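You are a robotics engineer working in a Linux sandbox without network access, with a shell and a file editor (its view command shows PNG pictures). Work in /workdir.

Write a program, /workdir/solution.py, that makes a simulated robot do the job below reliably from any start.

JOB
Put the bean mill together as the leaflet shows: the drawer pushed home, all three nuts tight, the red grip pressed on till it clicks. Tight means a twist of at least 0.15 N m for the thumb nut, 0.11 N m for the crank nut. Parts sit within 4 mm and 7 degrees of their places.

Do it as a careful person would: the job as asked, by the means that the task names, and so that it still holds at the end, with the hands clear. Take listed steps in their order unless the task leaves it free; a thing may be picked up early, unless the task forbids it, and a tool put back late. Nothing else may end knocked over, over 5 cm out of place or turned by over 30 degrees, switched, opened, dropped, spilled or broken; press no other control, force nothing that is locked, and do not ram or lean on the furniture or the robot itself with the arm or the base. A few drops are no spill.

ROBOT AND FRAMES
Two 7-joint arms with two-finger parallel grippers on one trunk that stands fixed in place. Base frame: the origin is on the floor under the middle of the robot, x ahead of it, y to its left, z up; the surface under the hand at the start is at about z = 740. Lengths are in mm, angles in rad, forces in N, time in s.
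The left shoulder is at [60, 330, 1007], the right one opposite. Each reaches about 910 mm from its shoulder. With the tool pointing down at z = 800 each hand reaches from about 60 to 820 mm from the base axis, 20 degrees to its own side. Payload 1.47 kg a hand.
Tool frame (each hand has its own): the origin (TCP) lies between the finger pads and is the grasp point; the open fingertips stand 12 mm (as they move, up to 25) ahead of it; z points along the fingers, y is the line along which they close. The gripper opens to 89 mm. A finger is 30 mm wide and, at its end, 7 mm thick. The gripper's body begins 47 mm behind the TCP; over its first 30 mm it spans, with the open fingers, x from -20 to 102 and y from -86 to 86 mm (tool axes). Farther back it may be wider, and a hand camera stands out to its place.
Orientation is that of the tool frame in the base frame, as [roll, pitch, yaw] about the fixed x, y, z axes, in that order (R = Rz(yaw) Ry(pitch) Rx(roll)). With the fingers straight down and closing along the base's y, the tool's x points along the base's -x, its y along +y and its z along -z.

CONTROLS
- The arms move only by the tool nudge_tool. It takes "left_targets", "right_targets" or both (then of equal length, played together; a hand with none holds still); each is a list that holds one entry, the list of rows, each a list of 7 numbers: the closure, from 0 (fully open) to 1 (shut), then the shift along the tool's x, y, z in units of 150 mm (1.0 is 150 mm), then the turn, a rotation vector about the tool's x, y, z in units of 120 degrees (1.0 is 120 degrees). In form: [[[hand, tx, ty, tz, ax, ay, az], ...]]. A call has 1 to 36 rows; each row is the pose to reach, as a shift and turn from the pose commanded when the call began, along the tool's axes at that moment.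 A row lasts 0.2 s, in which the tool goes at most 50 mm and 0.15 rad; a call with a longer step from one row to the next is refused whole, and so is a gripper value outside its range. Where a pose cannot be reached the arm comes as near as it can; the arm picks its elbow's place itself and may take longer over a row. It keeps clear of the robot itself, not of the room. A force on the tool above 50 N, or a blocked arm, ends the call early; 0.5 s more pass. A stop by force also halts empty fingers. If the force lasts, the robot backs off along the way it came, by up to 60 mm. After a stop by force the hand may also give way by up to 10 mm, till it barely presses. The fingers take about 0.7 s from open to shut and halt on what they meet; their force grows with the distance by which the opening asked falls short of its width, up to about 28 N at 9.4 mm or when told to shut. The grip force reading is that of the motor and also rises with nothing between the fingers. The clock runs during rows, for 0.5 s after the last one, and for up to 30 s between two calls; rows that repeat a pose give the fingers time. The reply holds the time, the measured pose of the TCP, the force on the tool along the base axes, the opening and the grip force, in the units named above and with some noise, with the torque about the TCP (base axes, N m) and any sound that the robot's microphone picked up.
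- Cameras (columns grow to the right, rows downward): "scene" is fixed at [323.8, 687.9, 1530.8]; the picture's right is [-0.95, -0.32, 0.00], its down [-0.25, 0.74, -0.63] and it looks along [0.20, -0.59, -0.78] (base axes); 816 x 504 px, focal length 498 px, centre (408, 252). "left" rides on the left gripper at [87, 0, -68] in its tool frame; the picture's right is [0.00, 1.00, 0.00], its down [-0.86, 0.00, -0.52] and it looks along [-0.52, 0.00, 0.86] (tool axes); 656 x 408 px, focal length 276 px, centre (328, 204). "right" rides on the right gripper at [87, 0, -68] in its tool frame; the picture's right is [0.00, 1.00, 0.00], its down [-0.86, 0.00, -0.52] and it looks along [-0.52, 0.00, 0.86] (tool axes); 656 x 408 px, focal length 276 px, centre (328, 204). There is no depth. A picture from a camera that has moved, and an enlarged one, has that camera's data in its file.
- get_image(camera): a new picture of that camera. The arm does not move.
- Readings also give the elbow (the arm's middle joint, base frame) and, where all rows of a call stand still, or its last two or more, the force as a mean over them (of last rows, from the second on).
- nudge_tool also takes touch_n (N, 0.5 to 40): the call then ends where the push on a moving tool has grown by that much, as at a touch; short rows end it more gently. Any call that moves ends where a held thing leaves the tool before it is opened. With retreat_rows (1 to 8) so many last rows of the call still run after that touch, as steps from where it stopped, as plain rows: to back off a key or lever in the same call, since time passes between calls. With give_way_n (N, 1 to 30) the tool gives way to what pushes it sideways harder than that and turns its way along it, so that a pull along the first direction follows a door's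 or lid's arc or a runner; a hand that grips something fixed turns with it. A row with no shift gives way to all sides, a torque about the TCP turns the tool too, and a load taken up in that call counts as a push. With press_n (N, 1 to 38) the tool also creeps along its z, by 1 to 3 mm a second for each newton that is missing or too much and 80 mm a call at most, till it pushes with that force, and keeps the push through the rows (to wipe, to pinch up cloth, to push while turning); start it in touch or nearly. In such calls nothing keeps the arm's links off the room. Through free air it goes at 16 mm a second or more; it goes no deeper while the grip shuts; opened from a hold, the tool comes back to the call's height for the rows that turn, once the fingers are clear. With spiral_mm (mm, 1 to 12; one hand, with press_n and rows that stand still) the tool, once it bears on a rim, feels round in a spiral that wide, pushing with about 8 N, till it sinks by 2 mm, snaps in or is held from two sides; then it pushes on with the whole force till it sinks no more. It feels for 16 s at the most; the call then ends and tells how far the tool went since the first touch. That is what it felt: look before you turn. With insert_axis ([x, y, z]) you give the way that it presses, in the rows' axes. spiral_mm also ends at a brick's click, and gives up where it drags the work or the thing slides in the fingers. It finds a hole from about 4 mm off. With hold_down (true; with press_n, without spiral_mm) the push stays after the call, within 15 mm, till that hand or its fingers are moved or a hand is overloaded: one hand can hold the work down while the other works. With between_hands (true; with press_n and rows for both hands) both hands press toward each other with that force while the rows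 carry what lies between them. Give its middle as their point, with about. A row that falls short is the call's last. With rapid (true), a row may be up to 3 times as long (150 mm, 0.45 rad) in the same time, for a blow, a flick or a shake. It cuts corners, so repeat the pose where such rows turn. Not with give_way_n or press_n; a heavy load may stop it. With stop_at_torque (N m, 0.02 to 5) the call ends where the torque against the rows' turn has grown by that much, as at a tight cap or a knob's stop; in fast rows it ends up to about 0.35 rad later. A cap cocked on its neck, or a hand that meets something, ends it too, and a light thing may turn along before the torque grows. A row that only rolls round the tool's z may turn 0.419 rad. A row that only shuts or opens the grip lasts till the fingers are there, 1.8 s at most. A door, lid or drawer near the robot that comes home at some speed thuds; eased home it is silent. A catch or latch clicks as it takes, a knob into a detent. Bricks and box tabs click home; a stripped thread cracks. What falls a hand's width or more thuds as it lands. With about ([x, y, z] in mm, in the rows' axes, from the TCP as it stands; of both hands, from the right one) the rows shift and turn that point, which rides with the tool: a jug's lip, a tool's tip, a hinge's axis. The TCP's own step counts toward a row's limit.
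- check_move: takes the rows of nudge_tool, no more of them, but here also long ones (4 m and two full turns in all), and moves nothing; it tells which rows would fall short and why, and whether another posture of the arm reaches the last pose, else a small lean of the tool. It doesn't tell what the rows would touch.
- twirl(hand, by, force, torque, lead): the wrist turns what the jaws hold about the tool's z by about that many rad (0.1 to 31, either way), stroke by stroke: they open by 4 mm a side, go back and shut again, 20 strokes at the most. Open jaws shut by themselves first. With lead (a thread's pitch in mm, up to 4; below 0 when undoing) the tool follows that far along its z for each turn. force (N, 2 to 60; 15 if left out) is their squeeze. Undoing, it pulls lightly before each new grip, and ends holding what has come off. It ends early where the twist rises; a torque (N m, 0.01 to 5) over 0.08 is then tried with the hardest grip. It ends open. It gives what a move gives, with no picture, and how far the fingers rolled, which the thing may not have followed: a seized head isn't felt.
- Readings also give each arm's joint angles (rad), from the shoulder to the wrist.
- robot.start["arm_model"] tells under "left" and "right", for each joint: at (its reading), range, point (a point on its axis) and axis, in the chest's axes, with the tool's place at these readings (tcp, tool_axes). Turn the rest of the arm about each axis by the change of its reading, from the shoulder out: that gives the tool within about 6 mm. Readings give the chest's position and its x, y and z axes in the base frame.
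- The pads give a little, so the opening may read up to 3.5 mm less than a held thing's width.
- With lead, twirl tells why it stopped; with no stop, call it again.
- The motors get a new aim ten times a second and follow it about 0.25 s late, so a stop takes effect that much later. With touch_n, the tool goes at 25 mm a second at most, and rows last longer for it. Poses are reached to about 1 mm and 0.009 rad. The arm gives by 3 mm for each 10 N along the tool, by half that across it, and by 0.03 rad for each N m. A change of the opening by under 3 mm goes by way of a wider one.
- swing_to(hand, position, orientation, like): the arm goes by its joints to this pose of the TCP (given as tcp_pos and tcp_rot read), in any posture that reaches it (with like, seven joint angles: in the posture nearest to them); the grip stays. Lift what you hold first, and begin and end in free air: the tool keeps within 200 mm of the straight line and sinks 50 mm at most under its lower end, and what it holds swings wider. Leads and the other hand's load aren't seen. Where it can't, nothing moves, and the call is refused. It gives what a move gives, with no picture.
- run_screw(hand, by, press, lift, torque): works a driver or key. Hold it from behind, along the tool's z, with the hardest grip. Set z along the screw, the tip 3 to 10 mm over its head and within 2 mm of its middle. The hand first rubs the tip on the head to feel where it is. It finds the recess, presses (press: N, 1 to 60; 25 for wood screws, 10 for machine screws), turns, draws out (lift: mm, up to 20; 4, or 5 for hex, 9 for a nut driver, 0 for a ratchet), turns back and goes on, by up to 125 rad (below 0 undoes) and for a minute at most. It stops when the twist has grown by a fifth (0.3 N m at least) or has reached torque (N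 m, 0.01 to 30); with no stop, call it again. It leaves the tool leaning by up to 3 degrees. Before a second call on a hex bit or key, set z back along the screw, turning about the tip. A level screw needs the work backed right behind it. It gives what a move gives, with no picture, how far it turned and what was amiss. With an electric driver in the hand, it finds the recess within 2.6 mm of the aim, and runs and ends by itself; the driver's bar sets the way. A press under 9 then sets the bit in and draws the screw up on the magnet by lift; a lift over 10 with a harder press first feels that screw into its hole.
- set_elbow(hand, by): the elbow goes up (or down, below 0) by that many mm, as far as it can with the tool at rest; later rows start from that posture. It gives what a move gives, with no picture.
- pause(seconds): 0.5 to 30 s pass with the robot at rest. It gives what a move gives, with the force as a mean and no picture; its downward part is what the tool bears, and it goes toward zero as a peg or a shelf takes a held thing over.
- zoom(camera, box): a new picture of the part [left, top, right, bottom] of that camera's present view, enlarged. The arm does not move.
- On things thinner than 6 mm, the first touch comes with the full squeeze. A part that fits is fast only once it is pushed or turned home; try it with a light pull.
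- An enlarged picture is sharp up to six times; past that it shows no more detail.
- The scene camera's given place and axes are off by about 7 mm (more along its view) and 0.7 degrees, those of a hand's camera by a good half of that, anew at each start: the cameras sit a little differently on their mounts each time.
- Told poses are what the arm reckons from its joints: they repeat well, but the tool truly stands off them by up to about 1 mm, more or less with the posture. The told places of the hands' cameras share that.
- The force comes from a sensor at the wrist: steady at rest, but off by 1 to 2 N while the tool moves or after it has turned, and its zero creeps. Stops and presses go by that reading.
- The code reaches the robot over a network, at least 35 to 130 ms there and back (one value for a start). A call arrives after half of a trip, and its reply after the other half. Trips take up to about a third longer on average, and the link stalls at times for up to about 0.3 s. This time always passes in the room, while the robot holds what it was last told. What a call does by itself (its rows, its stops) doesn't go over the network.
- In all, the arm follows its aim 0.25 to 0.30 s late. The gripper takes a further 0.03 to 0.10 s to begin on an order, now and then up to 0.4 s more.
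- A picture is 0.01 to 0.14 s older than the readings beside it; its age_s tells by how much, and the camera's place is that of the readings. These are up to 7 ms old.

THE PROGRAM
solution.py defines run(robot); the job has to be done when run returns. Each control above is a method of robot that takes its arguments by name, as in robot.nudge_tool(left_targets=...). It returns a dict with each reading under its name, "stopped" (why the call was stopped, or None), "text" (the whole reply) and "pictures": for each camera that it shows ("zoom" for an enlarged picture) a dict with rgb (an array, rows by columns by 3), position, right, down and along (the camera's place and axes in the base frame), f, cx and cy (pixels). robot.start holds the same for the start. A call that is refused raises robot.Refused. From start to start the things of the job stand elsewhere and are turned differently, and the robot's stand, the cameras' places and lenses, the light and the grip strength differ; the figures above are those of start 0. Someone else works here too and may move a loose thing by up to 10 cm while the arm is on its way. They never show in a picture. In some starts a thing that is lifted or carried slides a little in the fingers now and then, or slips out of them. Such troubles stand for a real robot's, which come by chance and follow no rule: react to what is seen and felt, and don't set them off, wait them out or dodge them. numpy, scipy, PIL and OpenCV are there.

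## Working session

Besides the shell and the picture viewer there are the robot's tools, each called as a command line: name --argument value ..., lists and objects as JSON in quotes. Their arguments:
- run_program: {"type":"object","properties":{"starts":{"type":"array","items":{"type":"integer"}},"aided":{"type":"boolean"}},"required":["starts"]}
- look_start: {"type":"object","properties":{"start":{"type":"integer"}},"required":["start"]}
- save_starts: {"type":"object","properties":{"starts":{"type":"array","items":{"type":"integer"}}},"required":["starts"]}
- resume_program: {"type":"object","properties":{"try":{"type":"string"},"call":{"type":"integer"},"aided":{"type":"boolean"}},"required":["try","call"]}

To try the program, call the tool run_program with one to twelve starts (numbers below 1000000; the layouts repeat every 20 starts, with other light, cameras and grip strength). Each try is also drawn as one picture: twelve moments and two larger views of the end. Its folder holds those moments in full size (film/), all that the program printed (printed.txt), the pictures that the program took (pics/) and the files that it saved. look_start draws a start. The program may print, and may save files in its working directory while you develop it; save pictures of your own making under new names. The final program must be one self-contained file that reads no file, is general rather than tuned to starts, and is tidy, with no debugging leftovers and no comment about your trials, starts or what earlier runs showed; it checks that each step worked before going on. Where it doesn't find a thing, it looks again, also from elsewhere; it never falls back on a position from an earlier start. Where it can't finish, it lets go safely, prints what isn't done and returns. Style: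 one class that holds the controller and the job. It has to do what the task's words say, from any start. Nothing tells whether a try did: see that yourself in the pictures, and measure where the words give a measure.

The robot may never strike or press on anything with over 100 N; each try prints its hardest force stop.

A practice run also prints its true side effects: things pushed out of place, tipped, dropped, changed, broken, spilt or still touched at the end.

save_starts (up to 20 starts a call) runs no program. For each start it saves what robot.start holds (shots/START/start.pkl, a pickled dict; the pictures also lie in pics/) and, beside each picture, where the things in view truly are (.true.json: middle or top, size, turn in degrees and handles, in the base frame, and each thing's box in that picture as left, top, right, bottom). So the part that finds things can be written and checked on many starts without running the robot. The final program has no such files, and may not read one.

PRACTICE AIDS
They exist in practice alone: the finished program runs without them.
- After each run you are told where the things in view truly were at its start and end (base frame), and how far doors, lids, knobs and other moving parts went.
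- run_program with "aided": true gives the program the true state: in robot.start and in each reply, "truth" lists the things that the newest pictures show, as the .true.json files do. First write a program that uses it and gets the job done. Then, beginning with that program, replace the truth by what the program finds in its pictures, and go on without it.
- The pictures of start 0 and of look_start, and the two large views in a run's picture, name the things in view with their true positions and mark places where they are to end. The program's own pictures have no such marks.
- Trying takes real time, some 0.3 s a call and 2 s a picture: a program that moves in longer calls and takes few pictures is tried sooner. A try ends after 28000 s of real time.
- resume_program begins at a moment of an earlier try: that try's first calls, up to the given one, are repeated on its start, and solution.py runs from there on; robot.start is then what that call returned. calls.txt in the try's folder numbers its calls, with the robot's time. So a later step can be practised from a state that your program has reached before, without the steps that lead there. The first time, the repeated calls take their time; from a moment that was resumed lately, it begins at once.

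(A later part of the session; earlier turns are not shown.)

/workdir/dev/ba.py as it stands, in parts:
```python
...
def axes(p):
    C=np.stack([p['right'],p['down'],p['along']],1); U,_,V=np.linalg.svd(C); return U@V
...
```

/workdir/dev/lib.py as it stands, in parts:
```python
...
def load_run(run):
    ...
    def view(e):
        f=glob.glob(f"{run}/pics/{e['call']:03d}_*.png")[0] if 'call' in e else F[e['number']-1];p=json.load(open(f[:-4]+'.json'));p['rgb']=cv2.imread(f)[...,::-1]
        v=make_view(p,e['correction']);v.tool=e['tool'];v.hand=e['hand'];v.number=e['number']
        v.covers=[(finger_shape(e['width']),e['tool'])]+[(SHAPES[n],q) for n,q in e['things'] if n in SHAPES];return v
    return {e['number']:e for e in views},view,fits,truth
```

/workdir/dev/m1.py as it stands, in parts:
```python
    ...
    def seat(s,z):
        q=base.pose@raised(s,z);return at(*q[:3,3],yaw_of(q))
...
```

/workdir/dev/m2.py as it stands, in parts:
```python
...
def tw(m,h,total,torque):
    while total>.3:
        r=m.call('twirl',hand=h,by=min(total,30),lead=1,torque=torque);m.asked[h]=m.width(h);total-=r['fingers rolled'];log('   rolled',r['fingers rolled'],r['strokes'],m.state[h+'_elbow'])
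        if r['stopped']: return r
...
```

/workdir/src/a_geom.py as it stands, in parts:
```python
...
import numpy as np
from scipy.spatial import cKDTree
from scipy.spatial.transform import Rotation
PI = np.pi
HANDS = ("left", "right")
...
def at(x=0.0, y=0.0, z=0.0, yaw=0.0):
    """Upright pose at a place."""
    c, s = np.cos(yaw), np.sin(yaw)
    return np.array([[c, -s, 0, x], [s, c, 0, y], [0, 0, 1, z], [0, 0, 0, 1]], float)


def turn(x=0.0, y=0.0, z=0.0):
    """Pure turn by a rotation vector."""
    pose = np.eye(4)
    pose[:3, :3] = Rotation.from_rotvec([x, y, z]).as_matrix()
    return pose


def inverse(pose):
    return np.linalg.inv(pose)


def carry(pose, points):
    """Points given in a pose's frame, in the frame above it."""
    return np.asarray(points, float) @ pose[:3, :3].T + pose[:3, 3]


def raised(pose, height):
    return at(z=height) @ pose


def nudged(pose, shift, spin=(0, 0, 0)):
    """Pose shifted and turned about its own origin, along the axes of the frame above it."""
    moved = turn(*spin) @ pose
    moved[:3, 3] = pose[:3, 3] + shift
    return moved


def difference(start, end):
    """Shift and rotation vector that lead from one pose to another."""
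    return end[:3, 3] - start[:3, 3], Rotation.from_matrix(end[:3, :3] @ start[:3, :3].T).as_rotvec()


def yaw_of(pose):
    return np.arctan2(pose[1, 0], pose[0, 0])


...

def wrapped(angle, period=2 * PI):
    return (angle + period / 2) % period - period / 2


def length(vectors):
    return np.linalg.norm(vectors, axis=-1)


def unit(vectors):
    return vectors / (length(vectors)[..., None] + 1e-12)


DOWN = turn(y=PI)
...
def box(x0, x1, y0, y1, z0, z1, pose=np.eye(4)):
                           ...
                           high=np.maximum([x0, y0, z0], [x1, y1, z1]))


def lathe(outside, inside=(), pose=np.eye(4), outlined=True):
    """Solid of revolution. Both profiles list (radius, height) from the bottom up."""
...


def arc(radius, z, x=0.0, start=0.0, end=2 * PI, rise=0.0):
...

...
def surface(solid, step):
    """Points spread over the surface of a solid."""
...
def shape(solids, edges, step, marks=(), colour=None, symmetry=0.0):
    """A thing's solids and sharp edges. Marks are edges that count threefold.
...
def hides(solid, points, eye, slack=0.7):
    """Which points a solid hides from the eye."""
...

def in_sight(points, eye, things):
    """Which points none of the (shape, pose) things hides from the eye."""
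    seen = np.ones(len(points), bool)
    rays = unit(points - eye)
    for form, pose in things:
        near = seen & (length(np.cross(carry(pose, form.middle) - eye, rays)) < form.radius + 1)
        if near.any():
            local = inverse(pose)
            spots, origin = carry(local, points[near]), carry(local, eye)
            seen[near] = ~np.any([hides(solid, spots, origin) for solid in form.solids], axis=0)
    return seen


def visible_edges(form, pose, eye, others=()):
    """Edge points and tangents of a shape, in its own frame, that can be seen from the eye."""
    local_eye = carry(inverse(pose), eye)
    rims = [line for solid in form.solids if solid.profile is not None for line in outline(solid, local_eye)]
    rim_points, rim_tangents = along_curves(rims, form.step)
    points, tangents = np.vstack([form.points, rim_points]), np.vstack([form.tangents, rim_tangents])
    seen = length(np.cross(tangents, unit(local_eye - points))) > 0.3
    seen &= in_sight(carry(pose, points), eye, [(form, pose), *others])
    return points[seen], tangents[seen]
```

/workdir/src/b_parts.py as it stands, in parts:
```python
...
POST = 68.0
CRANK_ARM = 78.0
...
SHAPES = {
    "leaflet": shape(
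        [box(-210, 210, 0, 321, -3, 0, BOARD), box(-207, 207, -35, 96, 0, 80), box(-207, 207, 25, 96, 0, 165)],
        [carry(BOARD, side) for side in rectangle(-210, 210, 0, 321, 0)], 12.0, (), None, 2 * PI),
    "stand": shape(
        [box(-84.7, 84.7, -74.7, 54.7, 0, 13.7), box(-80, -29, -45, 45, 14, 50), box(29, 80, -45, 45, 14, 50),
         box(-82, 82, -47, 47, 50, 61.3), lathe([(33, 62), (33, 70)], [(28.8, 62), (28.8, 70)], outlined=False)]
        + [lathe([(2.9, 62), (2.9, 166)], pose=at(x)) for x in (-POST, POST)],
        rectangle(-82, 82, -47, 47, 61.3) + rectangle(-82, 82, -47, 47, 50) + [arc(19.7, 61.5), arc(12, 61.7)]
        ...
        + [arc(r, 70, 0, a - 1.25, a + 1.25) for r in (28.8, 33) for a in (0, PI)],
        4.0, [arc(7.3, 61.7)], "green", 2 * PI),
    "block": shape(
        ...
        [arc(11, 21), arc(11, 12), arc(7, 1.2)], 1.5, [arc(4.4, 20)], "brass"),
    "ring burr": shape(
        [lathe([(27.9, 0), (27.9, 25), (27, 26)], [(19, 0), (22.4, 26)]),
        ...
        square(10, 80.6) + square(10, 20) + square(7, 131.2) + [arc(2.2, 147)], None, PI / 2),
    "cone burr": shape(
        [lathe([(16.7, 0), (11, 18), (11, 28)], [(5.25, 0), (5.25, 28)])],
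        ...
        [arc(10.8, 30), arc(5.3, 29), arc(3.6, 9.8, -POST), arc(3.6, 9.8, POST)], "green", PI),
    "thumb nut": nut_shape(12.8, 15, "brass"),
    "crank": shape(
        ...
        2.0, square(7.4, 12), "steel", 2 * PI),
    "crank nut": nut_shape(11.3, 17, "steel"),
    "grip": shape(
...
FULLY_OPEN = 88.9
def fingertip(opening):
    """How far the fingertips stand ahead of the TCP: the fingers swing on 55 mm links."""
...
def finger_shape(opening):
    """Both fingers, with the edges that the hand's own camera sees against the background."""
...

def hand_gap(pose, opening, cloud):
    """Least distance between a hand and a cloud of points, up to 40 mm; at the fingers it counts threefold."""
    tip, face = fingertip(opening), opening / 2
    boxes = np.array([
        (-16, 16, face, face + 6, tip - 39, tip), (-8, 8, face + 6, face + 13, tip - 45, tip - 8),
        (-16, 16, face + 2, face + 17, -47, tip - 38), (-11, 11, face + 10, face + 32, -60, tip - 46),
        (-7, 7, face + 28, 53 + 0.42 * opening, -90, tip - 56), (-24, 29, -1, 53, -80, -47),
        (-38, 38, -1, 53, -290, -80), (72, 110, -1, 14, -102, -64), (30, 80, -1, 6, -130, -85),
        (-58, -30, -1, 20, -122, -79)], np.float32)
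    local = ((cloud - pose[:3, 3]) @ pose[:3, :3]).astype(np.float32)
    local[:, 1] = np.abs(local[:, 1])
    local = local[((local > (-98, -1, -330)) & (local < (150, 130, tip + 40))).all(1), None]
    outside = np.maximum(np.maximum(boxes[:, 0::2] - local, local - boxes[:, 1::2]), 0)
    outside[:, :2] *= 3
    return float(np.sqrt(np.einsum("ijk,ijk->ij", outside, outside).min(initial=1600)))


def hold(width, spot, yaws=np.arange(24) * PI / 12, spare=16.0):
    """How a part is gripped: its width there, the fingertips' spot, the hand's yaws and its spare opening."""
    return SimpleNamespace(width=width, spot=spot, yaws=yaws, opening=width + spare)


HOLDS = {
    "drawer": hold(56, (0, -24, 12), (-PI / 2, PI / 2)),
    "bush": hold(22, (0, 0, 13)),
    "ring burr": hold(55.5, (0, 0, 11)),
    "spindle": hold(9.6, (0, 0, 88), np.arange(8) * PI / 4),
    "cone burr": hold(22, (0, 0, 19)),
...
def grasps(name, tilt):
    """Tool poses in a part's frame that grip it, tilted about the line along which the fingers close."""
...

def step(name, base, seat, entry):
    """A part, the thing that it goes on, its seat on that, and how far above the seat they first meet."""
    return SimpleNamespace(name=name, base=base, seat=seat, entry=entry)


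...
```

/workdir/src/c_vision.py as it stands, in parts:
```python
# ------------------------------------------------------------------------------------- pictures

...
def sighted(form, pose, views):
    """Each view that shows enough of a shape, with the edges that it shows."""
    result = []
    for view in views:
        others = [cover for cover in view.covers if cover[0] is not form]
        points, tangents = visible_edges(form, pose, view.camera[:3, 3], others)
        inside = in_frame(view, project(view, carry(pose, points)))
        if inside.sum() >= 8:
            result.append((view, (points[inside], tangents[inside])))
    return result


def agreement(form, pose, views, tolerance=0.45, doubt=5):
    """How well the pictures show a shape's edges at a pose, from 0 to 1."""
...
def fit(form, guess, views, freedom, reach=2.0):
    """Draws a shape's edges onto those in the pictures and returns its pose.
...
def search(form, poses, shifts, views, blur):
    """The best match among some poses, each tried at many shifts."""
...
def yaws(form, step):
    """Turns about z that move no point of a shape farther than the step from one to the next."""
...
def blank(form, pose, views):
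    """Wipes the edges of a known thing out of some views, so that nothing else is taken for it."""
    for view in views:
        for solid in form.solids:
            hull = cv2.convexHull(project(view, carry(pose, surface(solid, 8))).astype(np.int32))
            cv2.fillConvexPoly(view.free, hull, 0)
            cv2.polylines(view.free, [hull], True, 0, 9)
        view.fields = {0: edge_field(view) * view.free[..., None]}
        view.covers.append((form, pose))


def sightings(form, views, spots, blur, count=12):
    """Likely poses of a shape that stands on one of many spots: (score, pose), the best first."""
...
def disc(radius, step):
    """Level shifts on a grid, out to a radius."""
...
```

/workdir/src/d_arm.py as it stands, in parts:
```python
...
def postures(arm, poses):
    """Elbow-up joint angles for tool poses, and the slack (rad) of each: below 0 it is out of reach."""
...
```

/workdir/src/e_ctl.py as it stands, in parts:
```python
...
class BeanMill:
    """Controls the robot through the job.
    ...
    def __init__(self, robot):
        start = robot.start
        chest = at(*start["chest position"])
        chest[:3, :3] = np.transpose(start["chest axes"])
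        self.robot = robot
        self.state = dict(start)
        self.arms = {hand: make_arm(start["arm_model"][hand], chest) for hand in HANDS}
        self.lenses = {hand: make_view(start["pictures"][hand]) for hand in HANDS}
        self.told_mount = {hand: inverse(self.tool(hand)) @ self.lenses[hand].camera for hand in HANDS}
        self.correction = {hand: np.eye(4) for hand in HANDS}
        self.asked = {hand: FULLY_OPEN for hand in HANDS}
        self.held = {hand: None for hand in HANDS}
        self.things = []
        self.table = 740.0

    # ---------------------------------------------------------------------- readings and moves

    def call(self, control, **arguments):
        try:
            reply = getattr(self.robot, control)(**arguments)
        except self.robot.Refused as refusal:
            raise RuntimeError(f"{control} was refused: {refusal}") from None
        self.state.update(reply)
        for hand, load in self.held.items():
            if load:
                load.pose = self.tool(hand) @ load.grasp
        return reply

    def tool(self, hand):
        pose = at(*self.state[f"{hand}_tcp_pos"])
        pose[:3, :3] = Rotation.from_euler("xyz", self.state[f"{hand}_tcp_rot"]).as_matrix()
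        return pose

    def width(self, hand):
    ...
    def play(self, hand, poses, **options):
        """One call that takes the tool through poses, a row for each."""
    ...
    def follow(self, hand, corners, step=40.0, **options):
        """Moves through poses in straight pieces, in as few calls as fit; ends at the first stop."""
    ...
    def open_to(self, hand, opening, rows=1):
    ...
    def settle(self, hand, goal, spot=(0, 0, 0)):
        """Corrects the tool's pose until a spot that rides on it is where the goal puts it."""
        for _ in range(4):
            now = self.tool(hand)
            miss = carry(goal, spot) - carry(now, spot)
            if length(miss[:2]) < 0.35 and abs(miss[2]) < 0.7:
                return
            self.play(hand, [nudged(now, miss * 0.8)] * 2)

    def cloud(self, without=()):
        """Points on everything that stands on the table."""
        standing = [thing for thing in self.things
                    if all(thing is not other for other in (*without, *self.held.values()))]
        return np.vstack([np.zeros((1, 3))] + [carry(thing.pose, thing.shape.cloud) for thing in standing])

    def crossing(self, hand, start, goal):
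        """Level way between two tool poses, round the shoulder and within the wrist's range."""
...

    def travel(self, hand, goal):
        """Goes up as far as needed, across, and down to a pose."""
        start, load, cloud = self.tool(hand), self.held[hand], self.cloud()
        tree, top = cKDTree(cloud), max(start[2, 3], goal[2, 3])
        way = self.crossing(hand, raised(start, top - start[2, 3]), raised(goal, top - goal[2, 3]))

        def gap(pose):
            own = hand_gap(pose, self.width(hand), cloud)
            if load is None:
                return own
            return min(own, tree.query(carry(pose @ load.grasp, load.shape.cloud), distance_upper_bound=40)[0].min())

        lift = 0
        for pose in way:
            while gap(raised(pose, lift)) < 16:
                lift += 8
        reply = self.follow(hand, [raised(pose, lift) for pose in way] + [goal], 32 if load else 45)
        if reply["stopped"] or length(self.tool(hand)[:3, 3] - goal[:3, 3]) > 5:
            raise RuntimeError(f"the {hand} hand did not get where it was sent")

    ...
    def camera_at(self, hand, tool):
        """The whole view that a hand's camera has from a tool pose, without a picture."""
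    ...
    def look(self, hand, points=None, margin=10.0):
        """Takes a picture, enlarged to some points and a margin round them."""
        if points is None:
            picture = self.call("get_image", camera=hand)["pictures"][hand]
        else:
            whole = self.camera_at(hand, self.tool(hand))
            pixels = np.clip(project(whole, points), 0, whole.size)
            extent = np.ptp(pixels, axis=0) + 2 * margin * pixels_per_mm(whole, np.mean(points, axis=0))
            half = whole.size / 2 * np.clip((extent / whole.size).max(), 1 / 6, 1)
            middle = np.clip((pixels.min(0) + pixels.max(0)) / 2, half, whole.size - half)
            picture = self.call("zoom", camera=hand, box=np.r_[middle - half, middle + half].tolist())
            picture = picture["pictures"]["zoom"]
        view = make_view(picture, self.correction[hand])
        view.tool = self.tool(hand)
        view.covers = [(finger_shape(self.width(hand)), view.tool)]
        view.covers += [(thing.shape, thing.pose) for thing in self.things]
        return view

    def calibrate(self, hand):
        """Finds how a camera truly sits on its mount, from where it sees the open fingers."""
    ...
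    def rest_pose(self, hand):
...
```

View /tmp/m.png

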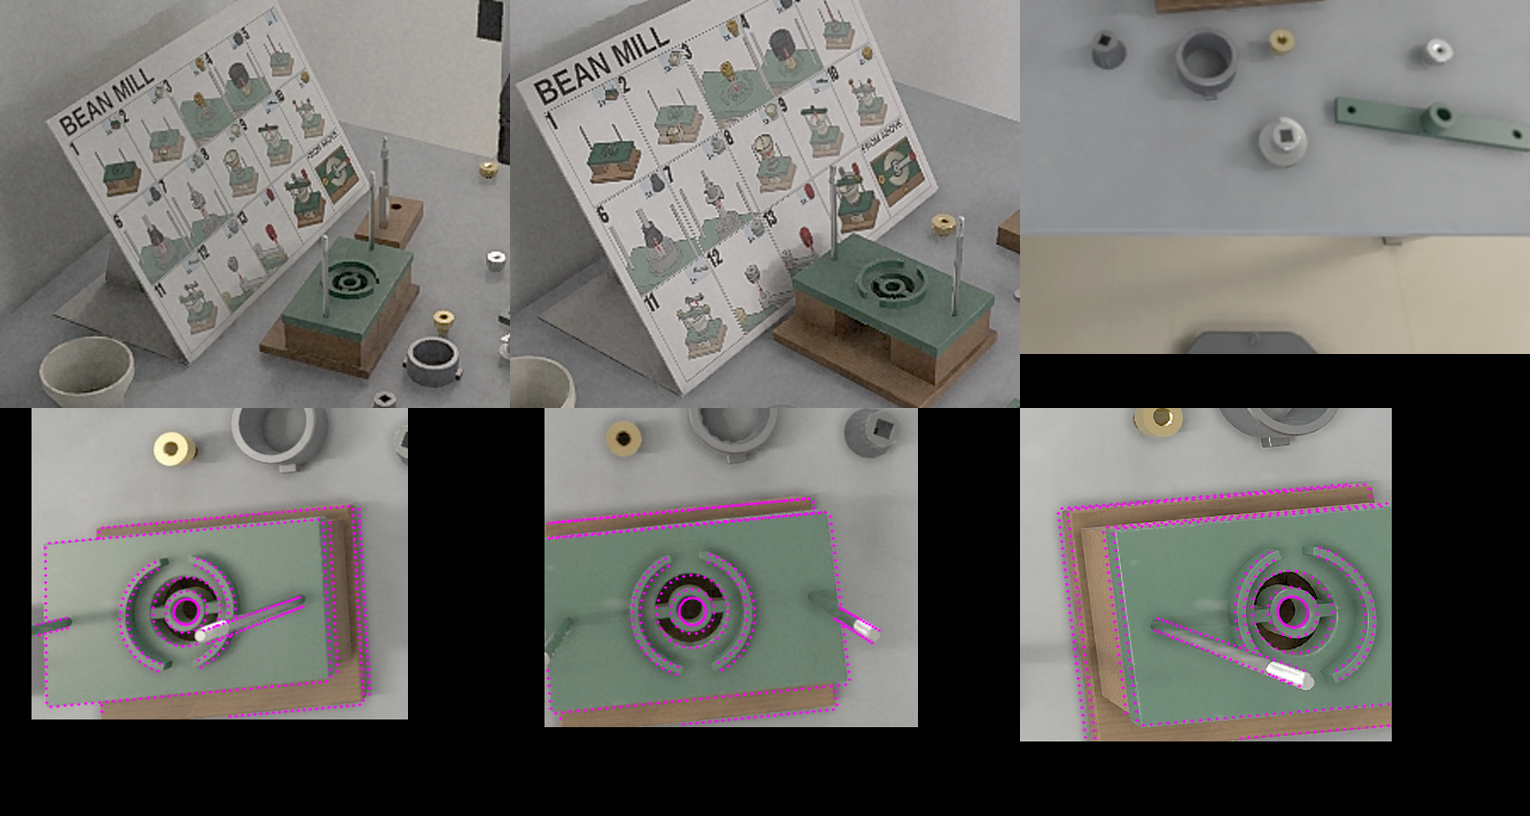

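```bash
cd /workdir && python3 - <<'E'
s=open('src/a_geom.py').read()
s=s.replace("from scipy.spatial import cKDTree","from scipy.spatial import ConvexHull, cKDTree")
s=s.replace('''def in_sight(points, eye, things):
    """Which points none of the (shape, pose) things hides from the eye."""
    seen = np.ones(len(points), bool)
    rays = unit(points - eye)
    for form, pose in things:
        near = seen & (length(np.cross(carry(pose, form.middle) - eye, rays)) < form.radius + 1)
        if near.any():
            local = inverse(pose)
            spots, origin = carry(local, points[near]), carry(local, eye)
            seen[near] = ~np.any([hides(solid, spots, origin) for solid in form.solids], axis=0)
''','''def body(form, pose):
    return SimpleNamespace(shape=form, pose=pose)


def points_of(thing):
    return carry(thing.pose, thing.shape.cloud)


def in_sight(points, eye, bodies):
    """Which points none of the bodies hides from the eye."""
    seen = np.ones(len(points), bool)
    rays = unit(points - eye)
    for other in bodies:
        near = seen & (length(np.cross(carry(other.pose, other.shape.middle) - eye, rays)) < other.shape.radius + 1)
        if near.any():
            local = inverse(other.pose)
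            spots, origin = carry(local, points[near]), carry(local, eye)
            seen[near] = ~np.any([hides(solid, spots, origin) for solid in other.shape.solids], axis=0)
''')
s=s.replace("[(form, pose), *others]","[body(form, pose), *others]")
s=s.replace('''def wrapped(''','''def upright(pose):
    return at(*pose[:3, 3], yaw_of(pose))


def wrapped(''')
open('src/a_geom.py','w').write(s)

s=open('src/c_vision.py').read()
s=s.replace("if cover[0] is not form]","if cover.shape is not form]").replace("        view.covers.append((form, pose))","        view.covers.append(body(form, pose))")
open('src/c_vision.py','w').write(s)

s=open('src/b_parts.py').read()
s=s.replace('''+ [lathe([(2.9, 62), (2.9, 166)], pose=at(x))''','''+ [lathe([(2.9, 62), (2.9, 165), (2.2, 166)], pose=at(x))''').replace('''4.0, [arc(7.3, 61.7)], "green"''','''4.0, [arc(7.3, 61.7), arc(2.2, 166, -POST), arc(2.2, 166, POST)], "green"''')
a=s.index('def hand_gap(');b=s.index('def hold(')
s=s[:a]+'''def hand_boxes(opening):
    """Boxes (x0, x1, y0, y1, z0, z1) round one half of a hand; the first two are the finger."""
    tip, face = fingertip(opening), opening / 2
    return np.array([
        (-16, 16, face, face + 6, tip - 39, tip), (-8, 8, face + 6, face + 13, tip - 45, tip - 8),
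        (-16, 16, face + 2, face + 17, -47, tip - 38), (-11, 11, face + 10, face + 32, -60, tip - 46),
        (-7, 7, face + 28, 53 + 0.42 * opening, -90, tip - 56), (-24, 29, -1, 53, -80, -47),
        (-38, 38, -1, 53, -290, -80), (72, 110, -1, 14, -102, -64), (30, 80, -1, 6, -130, -85),
        (-58, -30, -1, 20, -122, -79)], np.float32)


def hand_gap(pose, opening, cloud):
    """Least distance between a hand and a cloud of points, up to 40 mm; at the fingers it counts threefold."""
    boxes = hand_boxes(opening)
    local = ((cloud - pose[:3, 3]) @ pose[:3, :3]).astype(np.float32)
    local[:, 1] = np.abs(local[:, 1])
    local = local[((local > (-98, -1, -330)) & (local < (150, 130, 65))).all(1), None]
    outside = np.maximum(np.maximum(boxes[:, 0::2] - local, local - boxes[:, 1::2]), 0)
    outside[:, :2] *= 3
    return float(np.sqrt(np.einsum("ijk,ijk->ij", outside, outside).min(initial=1600)))


def hand_bottom(pose, opening):
    """The height of a hand's lowest point."""
    slopes = np.array([pose[2, 0], -abs(pose[2, 1]), pose[2, 2]])
    return pose[2, 3] + (hand_boxes(opening).reshape(-1, 3, 2) * slopes[:, None]).min(2).sum(1).min()


# The room that a twirling hand takes up, from its fingertips.
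SWEEP = surface(lathe([(36, 0), (42, 40), (72, 54), (72, 86), (112, 88), (112, 150), (70, 160), (70, 330)]), 8)


'''+s[b:]
s=s.replace('''HOLDS = {
''','''HOLDS = {
    "stand": hold(66, (0, 0, 63.5), (-PI / 2, PI / 2)),
''')
a=s.index('def step(')
s=s[:a]+'''def seat(pose, entry, drop=0.0, on_spindle=np.inf, lever=None):
    """Where a part sits on the stand, and how it gets there.

    Heights count from the seat: at the entry the part first meets the mill, at the drop the
    fingers must let it slide, and above on_spindle it is threaded over the spindle, which may
    lean. A part with a lever is keyed: a turn moves the key as if it were that far out.
    """
    return SimpleNamespace(pose=pose, entry=entry, drop=drop, on_spindle=on_spindle, lever=lever)


SEATS = {
    "drawer": seat(at(0, -6.5, 15), 0),
    "bush": seat(at(z=50), 12),
    "ring burr": seat(at(z=62), 8, lever=30),
    "spindle": seat(at(z=51), 20),
    "cone burr": seat(at(z=71), 127, 39, -9, 14),
    "auger": seat(at(z=99), 99, 7, -9, 14),
    "hopper": seat(at(z=82), 116, 0, 9),
    "bridge": seat(at(z=140), 58, 0, 28, 68),
    "thumb nut": seat(at(POST, 0, 156), 10),
    "crank": seat(at(z=172.2), 26, 0, -9, 14),
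    "crank nut": seat(at(z=190), 8, 0, -9),
    "grip": seat(at(CRANK_ARM, 0, 177), 19),
}
THREAD = 6.2
'''
open('src/b_parts.py','w').write(s+'\n\n')

s=open('src/e_ctl.py').read()
s=s.replace('''        self.table = 740.0
''','''        self.table = 740.0
        self.ground = None
        self.fence = np.zeros((1, 3))
        self.sounds = ""
''')
s=s.replace('''        self.state.update(reply)
        for hand, load in self.held.items():
            if load:
                load.pose = self.tool(hand) @ load.grasp
        return reply
''','''        self.state.update(reply)
        self.sounds += reply["text"]
        for hand, load in self.held.items():
            if load:
                load.pose = self.tool(hand) @ load.grasp
                if self.width(hand) < 0.45 * HOLDS[load.name].width - 0.8:
                    self.held[hand] = None
                    raise RuntimeError(f"the {load.name} slipped out of the fingers")
        return reply
''')
s=s.replace('''        for _ in range(4):
            now = self.tool(hand)
            miss = carry(goal, spot) - carry(now, spot)
            if length(miss[:2]) < 0.35 and abs(miss[2]) < 0.7:
''','''        for enough in (0.3, 0.4, 0.55, 0.7):
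            now = self.tool(hand)
            miss = carry(goal, spot) - carry(now, spot)
            if length(miss * (1, 1, 0.3)) < enough:
''')
s=s.replace('''        """Points on everything that stands on the table."""
        standing = [thing for thing in self.things
                    if all(thing is not other for other in (*without, *self.held.values()))]
        return np.vstack([np.zeros((1, 3))] + [carry(thing.pose, thing.shape.cloud) for thing in standing])
''','''        """Points on all that the hands must keep clear of."""
        return np.vstack([self.fence] + [points_of(thing) for thing in self.standing(without)])

    def standing(self, without=()):
        return [thing for thing in self.things if all(thing is not other for other in (*without, *self.held.values()))]
''')
s=s.replace('''        lift = 0
        for pose in way:
            while gap(raised(pose, lift)) < 16:
                lift += 8
''','''        lift = max(0, self.table + 130 - top) if length(goal[:2, 3] - start[:2, 3]) > 100 else 0
        for pose in way:
            while gap(raised(pose, lift)) < 16 and top + lift < self.table + 420:
                lift += 8
''')
s=s.replace("own = hand_gap(pose, self.width(hand), cloud)","own = hand_gap(pose, max(self.width(hand), self.asked[hand]), cloud)")
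s=s.replace('''        view.tool = self.tool(hand)
        view.covers = [(finger_shape(self.width(hand)), view.tool)]
        view.covers += [(thing.shape, thing.pose) for thing in self.things]
''','''        view.hand, view.covers = hand, [body(finger_shape(self.width(hand)), self.tool(hand)), *self.standing()]
        view.covers += [body(load.shape, load.pose) for load in self.held.values() if load]
''')
open('src/e_ctl.py','w').write(s)
E
cat > src/f_find.py <<'E'
    def make_room_for(self, hand):
        other = HANDS[hand == "left"]
        if length(self.tool(other)[:3, 3] - self.rest_pose(other)[:3, 3]) > 20:
            self.travel(other, self.rest_pose(other))

    # --------------------------------------------------------------------------------- finding

    def visit(self, hand, x, y, tilt):
        """Takes a hand's camera high above a place."""
        pose = at(x, y, self.table + 345, PI) @ DOWN @ turn(y=tilt)
        self.make_room_for(hand)
        self.asked[hand] = 0 if self.held[hand] else FULLY_OPEN
        self.travel(hand, nudged(pose, (x - (pose @ self.told_mount[hand])[0, 3], 0, 0)))

    def survey(self, offset=0.0, around=None):
        """Pictures of the whole table, or of what lies around a place, from stations moved by an offset."""
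        stations = [(hand, y + offset, *row) for number, (hand, y) in enumerate(LANES) for row in ROWS[::(-1) ** number]]
        if around is not None:
            stations = sorted(sorted(stations, key=lambda s: length(around - (np.mean(s[4]), s[1])))[:3])
        views = []
        for hand, y, x, tilt, stretch in stations:
            self.visit(hand, x, y, tilt)
            if around is None:
                views += [self.look(hand, [(a, y + side * b, self.table + 10) for a in stretch for b in (-50, 330)], 0)
                          for side in (-1, 1)]
            else:
                views.append(self.look(hand, [(*around, self.table + 10)], 160))
        return views

    def missing(self):
        names = list(INVENTORY)
        for thing in self.things:
            names.remove(thing.name)
        return names

    def add(self, name, pose):
        self.things.append(SimpleNamespace(name=name, shape=SHAPES[name], pose=pose, fitted=False, grasp=None))
        return self.things[-1]

    def recognise(self, views):
        """Looks for all that is missing in some views, the most striking things first."""
        for thing in self.things:
            blank(thing.shape, thing.pose, views)
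        for name in self.missing():
            form = SHAPES[name]
            if name == "spindle":
                holes = [raised(thing.pose, 4) for thing in self.things if thing.name == "block"]
                score, pose = (1, holes[0]) if holes else (0, None)
            else:
                blur = 0.8 + form.radius / 45
                spots = np.mgrid[150:1000:1.7 * blur, -500:600:1.7 * blur].reshape(2, -1).T
                spots = spots[cKDTree(self.cloud()[:, :2]).query(spots, distance_upper_bound=9)[0] > 8]
                score, pose = sightings(form, views, np.c_[spots, np.full(len(spots), self.table)], blur)[0]
            if score > (0.25 if form.radius < 20 else 0.33):
                blank(form, self.add(name, pose).pose, views)

    def take_stock(self):
        """Calibrates the cameras, finds the things, and notes how far the table is known to be there and free."""
        for hand, y in LANES[::-2]:
            for x, tilt in ((560, 0.55), (420, 0.1), (480, 0.35)):
                self.visit(hand, x, y, tilt)
                if self.calibrate(hand):
                    break
            else:
                raise RuntimeError(f"the {hand} camera could not be calibrated")
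        for offset in (0, -60, 60):
            if self.missing():
                self.recognise(self.survey(offset))
        self.thing("stand")
        points = np.vstack([points_of(thing) for thing in self.things])
        self.ground = ConvexHull(points[points[:, 2] < self.table + 3, :2]).equations
        self.fence = surface(box(0, 0, -700, 700, 0, 400), 12) + (points[:, 0].max() + 20, 0, self.table)

    def thing(self, name, fitted=None):
        """A thing by its name, if asked a fitted or a loose one. One that is lost is looked for."""
        for offset in (30, -60, None):
            for thing in self.things:
                if thing.name == name and fitted in (None, thing.fitted):
                    return thing
            if offset is not None:
                self.recognise(self.survey(offset))
        raise RuntimeError(f"no {name} is to be found")

    def look_around(self, place):
        """Checks the loose things around a place and finds those again that have moved."""
        views = self.survey(around=place)
        for thing in self.standing():
            loose = not thing.fitted and thing.name != "leaflet"
            if loose and length(thing.pose[:2, 3] - place) < 140:
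                groups = [[view for view in views if view.hand == hand] for hand in HANDS]
                if not any(self.refit(thing, group, (3, 3, 0, 0, 0, 0.05), 6, least=0.3) for group in groups):
                    self.things = [other for other in self.things if other is not thing]
        for view in views:
            view.covers = view.covers[:1]
        self.recognise(views)

    def refit(self, thing, views, freedom, radius=0.0, guesses=None, least=0.22):
        """Measures a thing anew and tells whether it is there.

        It is taken to be close to its old pose, unless it is seen clearly better at one of some guesses,
        each shifted by up to a radius.
        """
        form = thing.shape
        freedom = np.multiply(freedom, (1, 1, 1, 1, 1, form.symmetry > 0))
        poses = [fit(form, thing.pose, views, freedom, 1.0)]
        if radius or guesses:
            guess = search(form, guesses or [thing.pose], disc(radius, 0.6), views, 0.5)
            poses.append(fit(form, guess, views, freedom, 0.8))
        scores = [agreement(form, pose, views) - 0.015 * number for number, pose in enumerate(poses)]
        if max(scores) < least:
            return False
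        move = poses[np.argmax(scores)] @ inverse(thing.pose)
        for other in self.things:
            if other is thing or thing.name == "stand" and other.fitted:
                other.pose = move @ other.pose
        return True

E
cat >> src/b_parts.py <<'E'
INVENTORY = ("leaflet", "stand", "hopper", "block", "spindle", "bridge", "drawer", "ring burr", "cone burr", "auger",
             "grip", "bush", "thumb nut", "thumb nut", "crank", "crank nut")

# The table is surveyed in lanes (hand, y) and rows (the camera's x, the hand's tilt, the stretch of x in view).
LANES = (("left", 290), ("left", 50), ("right", -190))
ROWS = ((420, 0.1, (190, 450)), (520, 0.45, (400, 660)), (640, 0.6, (620, 910)))


E
cat > src/g_handle.py <<'E'
    # -------------------------------------------------------------------------------- planning

    def effort(self, hand, poses, opening, cloud, rise):
        """How awkward it is to come down on each of an array of tool poses; infinite where it can't be done."""
        flat = poses.reshape(-1, 4, 4)
        _, first, back = np.unique(flat.round(2) + 0, axis=0, return_index=True, return_inverse=True)
        distinct = flat[first]
        joints, slack = postures(self.arms[hand], np.concatenate([distinct, raised(distinct, rise)]))
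        slack, roll = slack.reshape(2, -1).min(0), np.abs(joints[:len(distinct), 6])
        across = -np.sign(self.arms[hand].points[0, 1]) * distinct[:, 1, 3]
        cost = 3 * np.maximum(0.25 - slack, 0) + 0.15 * roll + np.maximum(across, 0) / 300
        for number, pose in enumerate(distinct):
            possible = slack[number] > 0 and across[number] < 260 and hand_bottom(pose, opening) > self.table + 1
            gap = hand_gap(pose, opening, cloud) if possible else 0
            cost[number] += 12 / gap if gap > 3 else np.inf
        return cost[back.ravel()].reshape(poses.shape[:-2])

    def easiest(self, hands, poses, opening, cloud):
        """The cost, the hand and the pose for the least awkward of some tool poses."""
        costs = np.array([self.effort(hand, np.array(poses), opening, cloud, 60) for hand in hands])
        hand, number = np.unravel_index(costs.argmin(), costs.shape)
        return costs.min(), hands[hand], poses[number]

    def holder(self, part):
        return next((hand for hand in HANDS if self.held[hand] is part), None)

    def plan(self, part, goals, rise):
        """The easiest way to take a part to one of some poses, or None: its cost, hand, grasp and goal."""
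        way, cloud, holder, best = HOLDS[part.name], self.cloud([part]), self.holder(part), None
        for tilt in (0,) if holder or part.name == "stand" else (0, 0.25, -0.25, 0.4, 0.55, -0.5):
            if best and best.cost < 4 * abs(tilt) + 1:
                break
            options = inverse(part.grasp)[None] if holder else grasps(part.name, tilt)
            for hand in [holder] if holder else HANDS:
                taking = 0 if holder else self.effort(hand, part.pose @ options, way.opening, cloud, 100)
                if np.isfinite(taking).any():
                    cost = taking + self.effort(hand, np.array(goals)[:, None] @ options, way.width + 9, cloud, rise)
                    goal, grasp = np.unravel_index(cost.argmin(), cost.shape)
                    total = cost.min() + 4 * abs(tilt)
                    if total < (best.cost if best else np.inf):
                        best = SimpleNamespace(cost=total, hand=hand, grasp=options[grasp], goal=goals[goal])
        return best

    def free_places(self, part, near, taboo):
        """Poses in which a part can stand clear of all else and of some taboo points, the nearest to a place first."""
        others = cKDTree(np.vstack([self.cloud([part]), taboo])[:, :2])
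        rim = part.shape.cloud[::len(part.shape.cloud) // 60 + 1]
        turns = np.arange(-2, 2) * PI / 4 if part.shape.symmetry > 2 else (0,)
        places = []
        for x, y, _ in disc(400, 20) + (*near, 0):
            for angle in turns:
                pose = at(x, y, self.table, yaw_of(part.pose) + angle)
                points = carry(pose, rim)[:, :2]
                if (points @ self.ground[:, :2].T + self.ground[:, 2]).max() < -5:
                    room = others.query(points, distance_upper_bound=40)[0].min()
                    if room > 12:
                        places.append((length(pose[:2, 3] - near) + 15 * abs(angle) - 6 * min(room, 40), pose))
        return [pose for _, pose in sorted(places, key=lambda entry: entry[0])]

    # -------------------------------------------------------------------------------- handling

    def take_hold(self, hand, part, grasp):
        way, planned = HOLDS[part.name], part.pose @ grasp
        clear = points_of(part)[:, 2].max() - hand_bottom(planned, way.opening) + 6
        self.make_room_for(hand)
        self.asked[hand] = way.opening
        self.travel(hand, raised(planned, clear + 25))
        view = self.look(hand, points_of(part))
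        turns = np.linspace(-0.08, 0.08, 7) if part.shape.symmetry > 2 and part.shape.radius > 45 else yaws(part.shape, 1.5)
        guesses = [part.pose @ at(yaw=wrapped(angle, part.shape.symmetry or PI)) for angle in turns]
        if not self.refit(part, [view], (3, 3, 0, 0, 0, 0.1), 7, guesses):
            raise RuntimeError(f"the {part.name} is not where it was")
        goal = part.pose @ grasp
        if length(difference(planned, goal)[1]) > 0.3:
            raise RuntimeError(f"the {part.name} is turned otherwise than it seemed")
        self.follow(hand, [raised(goal, clear)])
        if self.follow(hand, [raised(goal, 0.5)], 5, touch_n=6)["stopped"] and self.tool(hand)[2, 3] > goal[2, 3] + 2.5:
            raise RuntimeError(f"the fingers met something on the way to the {part.name}")
        self.open_to(hand, 0, 2)
        if abs(self.width(hand) + 1 - way.width) > min(3.5, way.width / 2):
            raise RuntimeError(f"the fingers did not close on the {part.name}")
        part.grasp = inverse(self.tool(hand)) @ part.pose
        part.grasp[1, 3] = inverse(grasp)[1, 3]
        self.held[hand] = part

    def pick_up(self, part, plan):
        if not self.holder(part):
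            self.take_hold(plan.hand, part, plan.grasp)
            self.look_at_load(plan.hand)
            self.shift(plan.hand, (0, 0, 30), 8)

    def look_at_load(self, hand):
        """Measures how the held part sits in the fingers."""
        part, tool = self.held[hand], self.tool(hand)
        view = self.look(hand, points_of(part), 8)
        slid = [nudged(part.pose, tool[:3, 2] * depth) for depth in range(-6, 11, 2)]
        if not self.refit(part, [view], (1, 1, 0.5, 0.01, 0.01, 0.05), 5, slid, 0.18):
            raise RuntimeError(f"the {part.name} is not seen in the fingers")
        part.grasp = inverse(tool) @ part.pose

    def let_go(self, hand, rise):
        part, self.held[hand] = self.held[hand], None
        self.open_to(hand, HOLDS[part.name].width + 9, 2)
        self.shift(hand, (0, 0, rise), 15)

    def carry_to(self, hand, poses, step=40.0, **options):
        """Moves the held part through poses; tells whether it met something."""
        grasp = inverse(self.held[hand].grasp)
        return bool(self.follow(hand, [pose @ grasp for pose in poses], step, **options)["stopped"])

    def hover(self, hand, pose):
        """Brings the held part exactly to a pose."""
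        grasp = self.held[hand].grasp
        self.carry_to(hand, [pose], 12)
        self.settle(hand, pose @ inverse(grasp), grasp[:3, 3])

    def set_aside(self, part, near, taboo=np.empty((0, 3))):
        """Stands a part on a free place of the table."""
        places = self.free_places(part, near, taboo)
        plans = (self.plan(part, places[first:first + 6], 100) for first in range(0, min(len(places), 120), 6))
        plan = next(filter(None, plans), None)
        if plan is None:
            raise RuntimeError(f"the {part.name} can't be moved to a free place")
        self.pick_up(part, plan)
        self.travel(plan.hand, raised(plan.goal, 25) @ inverse(part.grasp))
        self.look_at_load(plan.hand)
        if self.carry_to(plan.hand, [raised(plan.goal, 8)], 4, touch_n=5):
            raise RuntimeError(f"the place for the {part.name} is not free")
        self.carry_to(plan.hand, [raised(plan.goal, -6)], 1.5, touch_n=4)
        self.let_go(plan.hand, part.shape.height + 20)
        part.pose = plan.goal

    def fetch(self, name, goals, rise):
        """Takes up a loose part so that it can go to one of some poses on the stand; gives the hand and that pose."""
        part, stand = self.thing(name, False), self.thing("stand").pose
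        goals = [stand @ goal for goal in goals]
        plan = self.plan(part, goals, rise)
        if plan is None and name != "spindle":
            self.set_aside(part, (430, 0))
            plan = self.plan(part, goals, rise)
        if plan is None:
            raise RuntimeError(f"no hand can take the {name} to its place")
        self.pick_up(part, plan)
        return plan.hand, inverse(stand) @ plan.goal

E
cat > src/h_job.py <<'E'
    # ------------------------------------------------------------------------------ the drawer

    def measure_stand(self, hand):
        """Measures the stand with the hand that is to work on it, since each arm errs in its own way."""
        stand = self.thing("stand")
        view = self.look(hand, points_of(stand))
        guesses = [stand.pose @ at(yaw=angle) for angle in np.linspace(-0.045, 0.045, 7)]
        if not self.refit(stand, [view], (3, 3, 0, 0, 0, 0.02), 8, guesses):
            raise RuntimeError("the stand is not where it was")
        return view

    def clear_drawer_way(self):
        """Sets aside the parts in front of the slot, and slides the stand off what must stay where it is."""
        stand, drawer = self.thing("stand"), self.thing("drawer")
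        way = np.vstack([carry(at(0, y, 15), drawer.shape.cloud) for y in (-97, -60)])
        way = carry(stand.pose, np.vstack([way, surface(box(-48, 48, -138, -60, 30, 75), 5)]))
        fixed = cKDTree(self.cloud([thing for thing in self.things if thing.name in HOLDS and thing.name != "spindle"]))
        own = points_of(stand)[::5]
        shifts = sorted(disc(44, 4), key=length)
        shift = max(shifts, key=lambda s: min(7, fixed.query(np.vstack([way, own]) + s, distance_upper_bound=8)[0].min()))
        taboo = np.vstack([way + shift, own + shift]) if shift.any() else way
        for part in self.standing([stand] if shift.any() else [stand, drawer]):
            if part.name in SEATS and part.name != "spindle" and cKDTree(taboo).query(points_of(part))[0].min() < 7:
                self.set_aside(part, part.pose[:2, 3], taboo)
        if length(shift) > 4:
            plan = self.plan(stand, [nudged(stand.pose, shift)], 100)
            if plan is None:
                raise RuntimeError("no hand can slide the stand")
            self.take_hold(plan.hand, stand, plan.grasp)
            self.shift(plan.hand, shift, 3)
            self.let_go(plan.hand, 130)
            self.measure_stand(plan.hand)

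    def drawer_at(self, out, height=0.0):
        return self.thing("stand").pose @ SEATS["drawer"].pose @ at(0, -out, height)

    def put_in_drawer(self):
        hand, _ = self.fetch("drawer", [SEATS["drawer"].pose @ at(y=-90)], 80)
        drawer = self.held[hand]
        self.travel(hand, self.drawer_at(90, 60) @ inverse(drawer.grasp))
        self.measure_stand(hand)
        self.look_at_load(hand)
        if self.carry_to(hand, [self.drawer_at(90, 55), self.drawer_at(90, 3)], 5, touch_n=5):
            raise RuntimeError("something lies in front of the slot")
        for height in (1.5, 0, 3):
            self.hover(hand, self.drawer_at(89, height))
            self.carry_to(hand, [self.drawer_at(42, height)], 3, touch_n=4)
            if length(drawer.pose[:2, 3] - self.drawer_at(42)[:2, 3]) < 12:
                break
            self.carry_to(hand, [self.drawer_at(89, height)], 5)
            self.look_at_load(hand)
        else:
            raise RuntimeError("the drawer does not go into its slot")
        self.shift(hand, (0, 0, -4), 1, touch_n=3)
        self.let_go(hand, 45)
        drawer.fitted = True

    def push_drawer_home(self):
        """Pushes the knob with the edges of the fingers."""
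        drawer = self.thing("drawer")
        ways = [at(0, -78, 11, yaw) @ DOWN @ turn(y=tilt) @ at(z=-fingertip(6))
                for yaw in (-PI / 2, PI / 2) for tilt in (0,)]
        cost, hand, pose = self.easiest(HANDS, [drawer.pose @ way for way in ways], 6, self.cloud([drawer]))
        if cost == np.inf:
            raise RuntimeError("no hand can reach the drawer's knob")
        way, out = inverse(drawer.pose) @ pose, length(drawer.pose[:2, 3] - self.drawer_at(0)[:2, 3])
        self.make_room_for(hand)
        self.asked[hand] = 6
        self.travel(hand, self.drawer_at(out + 9, 45) @ way)
        if self.follow(hand, [self.drawer_at(out + 9) @ way], 5, touch_n=6)["stopped"]:
            raise RuntimeError("the fingers met something in front of the drawer")
        self.follow(hand, [self.drawer_at(8) @ way], 4, touch_n=5)
        self.follow(hand, [self.drawer_at(-6) @ way], 1, touch_n=4)
        self.follow(hand, [self.drawer_at(12) @ way, self.drawer_at(12, 150) @ way, self.drawer_at(40, 170) @ way])
        self.open_to(hand, FULLY_OPEN)
        drawer.pose = self.drawer_at(0)
        views = [self.measure_stand(hand), self.look(hand, carry(drawer.pose, [(0, -50, 20)]), 40)]
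        self.refit(drawer, views, (1, 1, 0, 0, 0, 0.005), 1, [self.drawer_at(out) for out in range(45)])
        if length(drawer.pose[:2, 3] - self.drawer_at(0)[:2, 3]) > 3:
            raise RuntimeError("the drawer is not home")

    # -------------------------------------------------------------------------------- stacking

    def on_course(self, name, goal, height):
        """The pose of a part on its way down to a pose on the stand, at a height above that."""
        pose = raised(self.thing("stand").pose @ goal, height)
        if name == "grip":
            pose[:2, 3] = carry(self.thing("crank").pose, (CRANK_ARM, 0, 20))[:2]
        elif height >= SEATS[name].on_spindle:
            spindle = self.thing("spindle")
            pose[:2, 3] = carry(spindle.pose, (0, 0, min(pose[2, 3] - spindle.pose[2, 3], spindle.shape.height)))[:2]
            if SHAPES[name].symmetry == spindle.shape.symmetry:
                pose = pose @ at(yaw=wrapped(yaw_of(spindle.pose) - yaw_of(pose), spindle.shape.symmetry))
        return pose

    def measure_spindle(self, views):
        spindle = self.thing("spindle")
        braced = any(thing.name == "bridge" and thing.fitted for thing in self.things)
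        leans = [turn(*tip / spindle.shape.height) for tip in disc(1.3 if braced else 9, 1.3)]
        if not self.refit(spindle, views, (0.5, 0.5, 0.5, 0.02, 0.02, 0.05), 1,
                          [upright(spindle.pose) @ lean for lean in leans], 0.15):
            raise RuntimeError("the spindle is not seen")
        self.refit(spindle, views, (0.3, 0.3, 0.3, 0.005, 0.005, 0.1), 0.6,
                   [spindle.pose @ at(yaw=angle) for angle in np.linspace(-PI / 4, PI / 4, 19)])

    def aim(self, hand, goal):
        """Carries the held part over its place, and measures that place from two sides and then the part."""
        part, stand = self.held[hand], self.thing("stand")
        entry = SEATS[part.name].entry

        def mouth():
            return carry(self.on_course(part.name, goal, entry), surface(box(-22, 22, -22, 22, -30, 0), 50))

        def open_view(pose):
            eye = self.camera_at(hand, pose).camera[:3, 3]
            target = carry(self.on_course(part.name, goal, entry), disc(10, 3))
            return in_sight(target, eye, [body(part.shape, pose @ part.grasp)]).mean() + 2 * (self.slack(hand, [pose])[0] > 0)

        top = self.on_course(part.name, goal, entry + 22) @ inverse(part.grasp)
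        back, side = unit(top[:3, 0] * (-1, -1, 0)), top[:3, 1]
        aside = max((self.clear_above(hand, nudged(top, a * back + b * side))
                     for a, b in ((70, 0), (60, 40), (60, -40), (0, 60), (0, -60), (-50, 0))), key=open_view)
        self.travel(hand, aside)
        self.measure_stand(hand)
        views = [self.look(hand, mouth(), 4)]
        self.travel(hand, self.on_course(part.name, goal, entry + 22) @ inverse(part.grasp))
        views.append(self.look(hand, mouth(), 4))
        if part.name == "grip":
            self.measure_crank(views)
        elif entry > SEATS[part.name].on_spindle:
            self.measure_spindle(views)
        else:
            self.refit(stand, views, (1, 1, 0.5, 0, 0, 0.003))
        self.look_at_load(hand)

    def lower(self, hand, goal):
        """Lowers the held part by touch. Where it catches, it is lifted a little and tried a little off."""
        part = self.held[hand]
        way = SEATS[part.name]
        start, end = way.entry + 2, way.drop or -4

        def height():
            return part.pose[2, 3] - self.on_course(part.name, goal, 0)[2, 3]

        for ahead, aside, twist in FEELERS:
            if twist and not way.lever:
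                continue
            tool = self.tool(hand)
            shift = unit(tool[:3, 0] * (1, 1, 0)) * ahead + tool[:3, 1] * aside
            spin = (0, 0, twist and twist / way.lever)
            levels = [start]
            while levels[-1] > end:
                wary = min(abs(levels[-1] - level) for level in (way.entry, way.on_spindle, 0)) < 5
                levels.append(max(end, levels[-1] - (1.2 if wary else 3)))
            course = [nudged(self.on_course(part.name, goal, level), shift, spin) for level in levels]
            self.hover(hand, course[0])
            self.carry_to(hand, course[1:], 4, touch_n=4)
            if height() < way.drop + 3:
                return
            start = height() + 5
            self.shift(hand, (0, 0, 5), 3)
            self.look_at_load(hand)
        raise RuntimeError(f"the {part.name} does not go down to its place")

    def check_seated(self, hand, part, pose, tolerance=3.5):
        """Sees that a part sits no higher than it should."""
        part.pose = pose
        view = self.look(hand, points_of(part), 12)
        seen = self.refit(part, [view], (0.4, 0.4, 2, 0, 0, 0.03), 0.6, [raised(pose, z) for z in range(-2, 30)], 0.15)
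        return seen and part.pose[2, 3] - pose[2, 3] < tolerance

    def stack(self, name, side=0.0):
        """Puts a part on the mill from above."""
        way, symmetry = SEATS[name], SHAPES[name].symmetry or PI / 12
        pose = at(yaw=side) @ way.pose
        if way.on_spindle < 0:
            pose = pose @ at(yaw=yaw_of(self.thing("spindle").pose) - yaw_of(self.thing("stand").pose))
        goals = [pose @ at(0, 0, way.drop, angle) for angle in np.arange(0, 2 * PI - 0.01, symmetry)]
        hand, goal = self.fetch(name, goals, way.entry - way.drop + 35)
        part, goal = self.held[hand], raised(goal, -way.drop)
        self.aim(hand, goal)
        self.lower(hand, goal)
        if name == "grip":
            self.press_grip(hand)
        seated = self.on_course(name, goal, 0)
        self.let_go(hand, way.entry - way.drop + 25)
        part.fitted = self.check_seated(hand, part, seated)
        if not part.fitted:
            raise RuntimeError(f"the {name} does not sit in its place")
        if name == "bridge":
            spindle = self.thing("spindle")
            spindle.pose = upright(spindle.pose)

    # -------------------------------------------------------------------------------- the nuts

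    def nut_at(self, pose):
        return min((thing for thing in self.things if thing.fitted and thing.name.endswith("nut")),
                   key=lambda nut: length(nut.pose[:3, 3] - pose[:3, 3]))

    def twirl_grasp(self, nut, hands):
        return self.easiest(hands, upright(nut.pose) @ grasps(nut.name, 0), HOLDS[nut.name].opening, self.cloud([nut]))

    def screw(self, name, side, angle, torque, hands=HANDS):
        """Turns a nut by an angle, or till it takes a torque; gives the hand, and whether the nut is down and tight."""
        stand, start = self.thing("stand"), at(yaw=side) @ SEATS[name].pose
        nut = self.nut_at(stand.pose @ start)
        cost, hand, pose = self.twirl_grasp(nut, hands)
        if cost == np.inf:
            raise RuntimeError(f"no hand can turn the {name}")
        grasp = inverse(upright(nut.pose)) @ pose
        if len(hands) > 1:
            self.make_room_for(hand)
        self.asked[hand] = HOLDS[name].opening
        self.travel(hand, raised(pose, 45))
        self.measure_stand(hand)
        self.refit(nut, [self.look(hand, points_of(nut))], (2, 2, 0, 0, 0, 0), 3)
        goal = upright(nut.pose) @ grasp
        if self.follow(hand, [raised(goal, 20), goal], 5, touch_n=6)["stopped"]:
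            raise RuntimeError(f"the fingers met something on the way to the {name}")
        self.settle(hand, goal, (0, 0, 20))
        tight, turned = False, 0.0
        while angle - turned > 0.5 and not tight:
            reply = self.call("twirl", hand=hand, by=min(angle - turned, 30), lead=1, torque=torque)
            self.asked[hand] = self.width(hand)
            turned += max(reply["fingers rolled"], 0.5)
            tight = "torque" in (reply["stopped"] or "")
        sunk = np.clip((stand.pose @ start)[2, 3] - nut.pose[2, 3] + turned / (2 * PI), 0, THREAD)
        self.shift(hand, (0, 0, 45), 15)
        self.unwind(hand)
        self.measure_stand(hand)
        self.check_seated(hand, nut, raised(stand.pose @ start, -sunk))
        if nut.pose[2, 3] > (stand.pose @ start)[2, 3] - THREAD + 3.5:
            raise RuntimeError(f"the {name} has not gone down its thread")
        return hand, tight

    def unwind(self, hand):
        """Rolls the wrist back from the end of its range."""
        roll, arm = self.state[f"{hand}_joint angles"][6], self.arms[hand]
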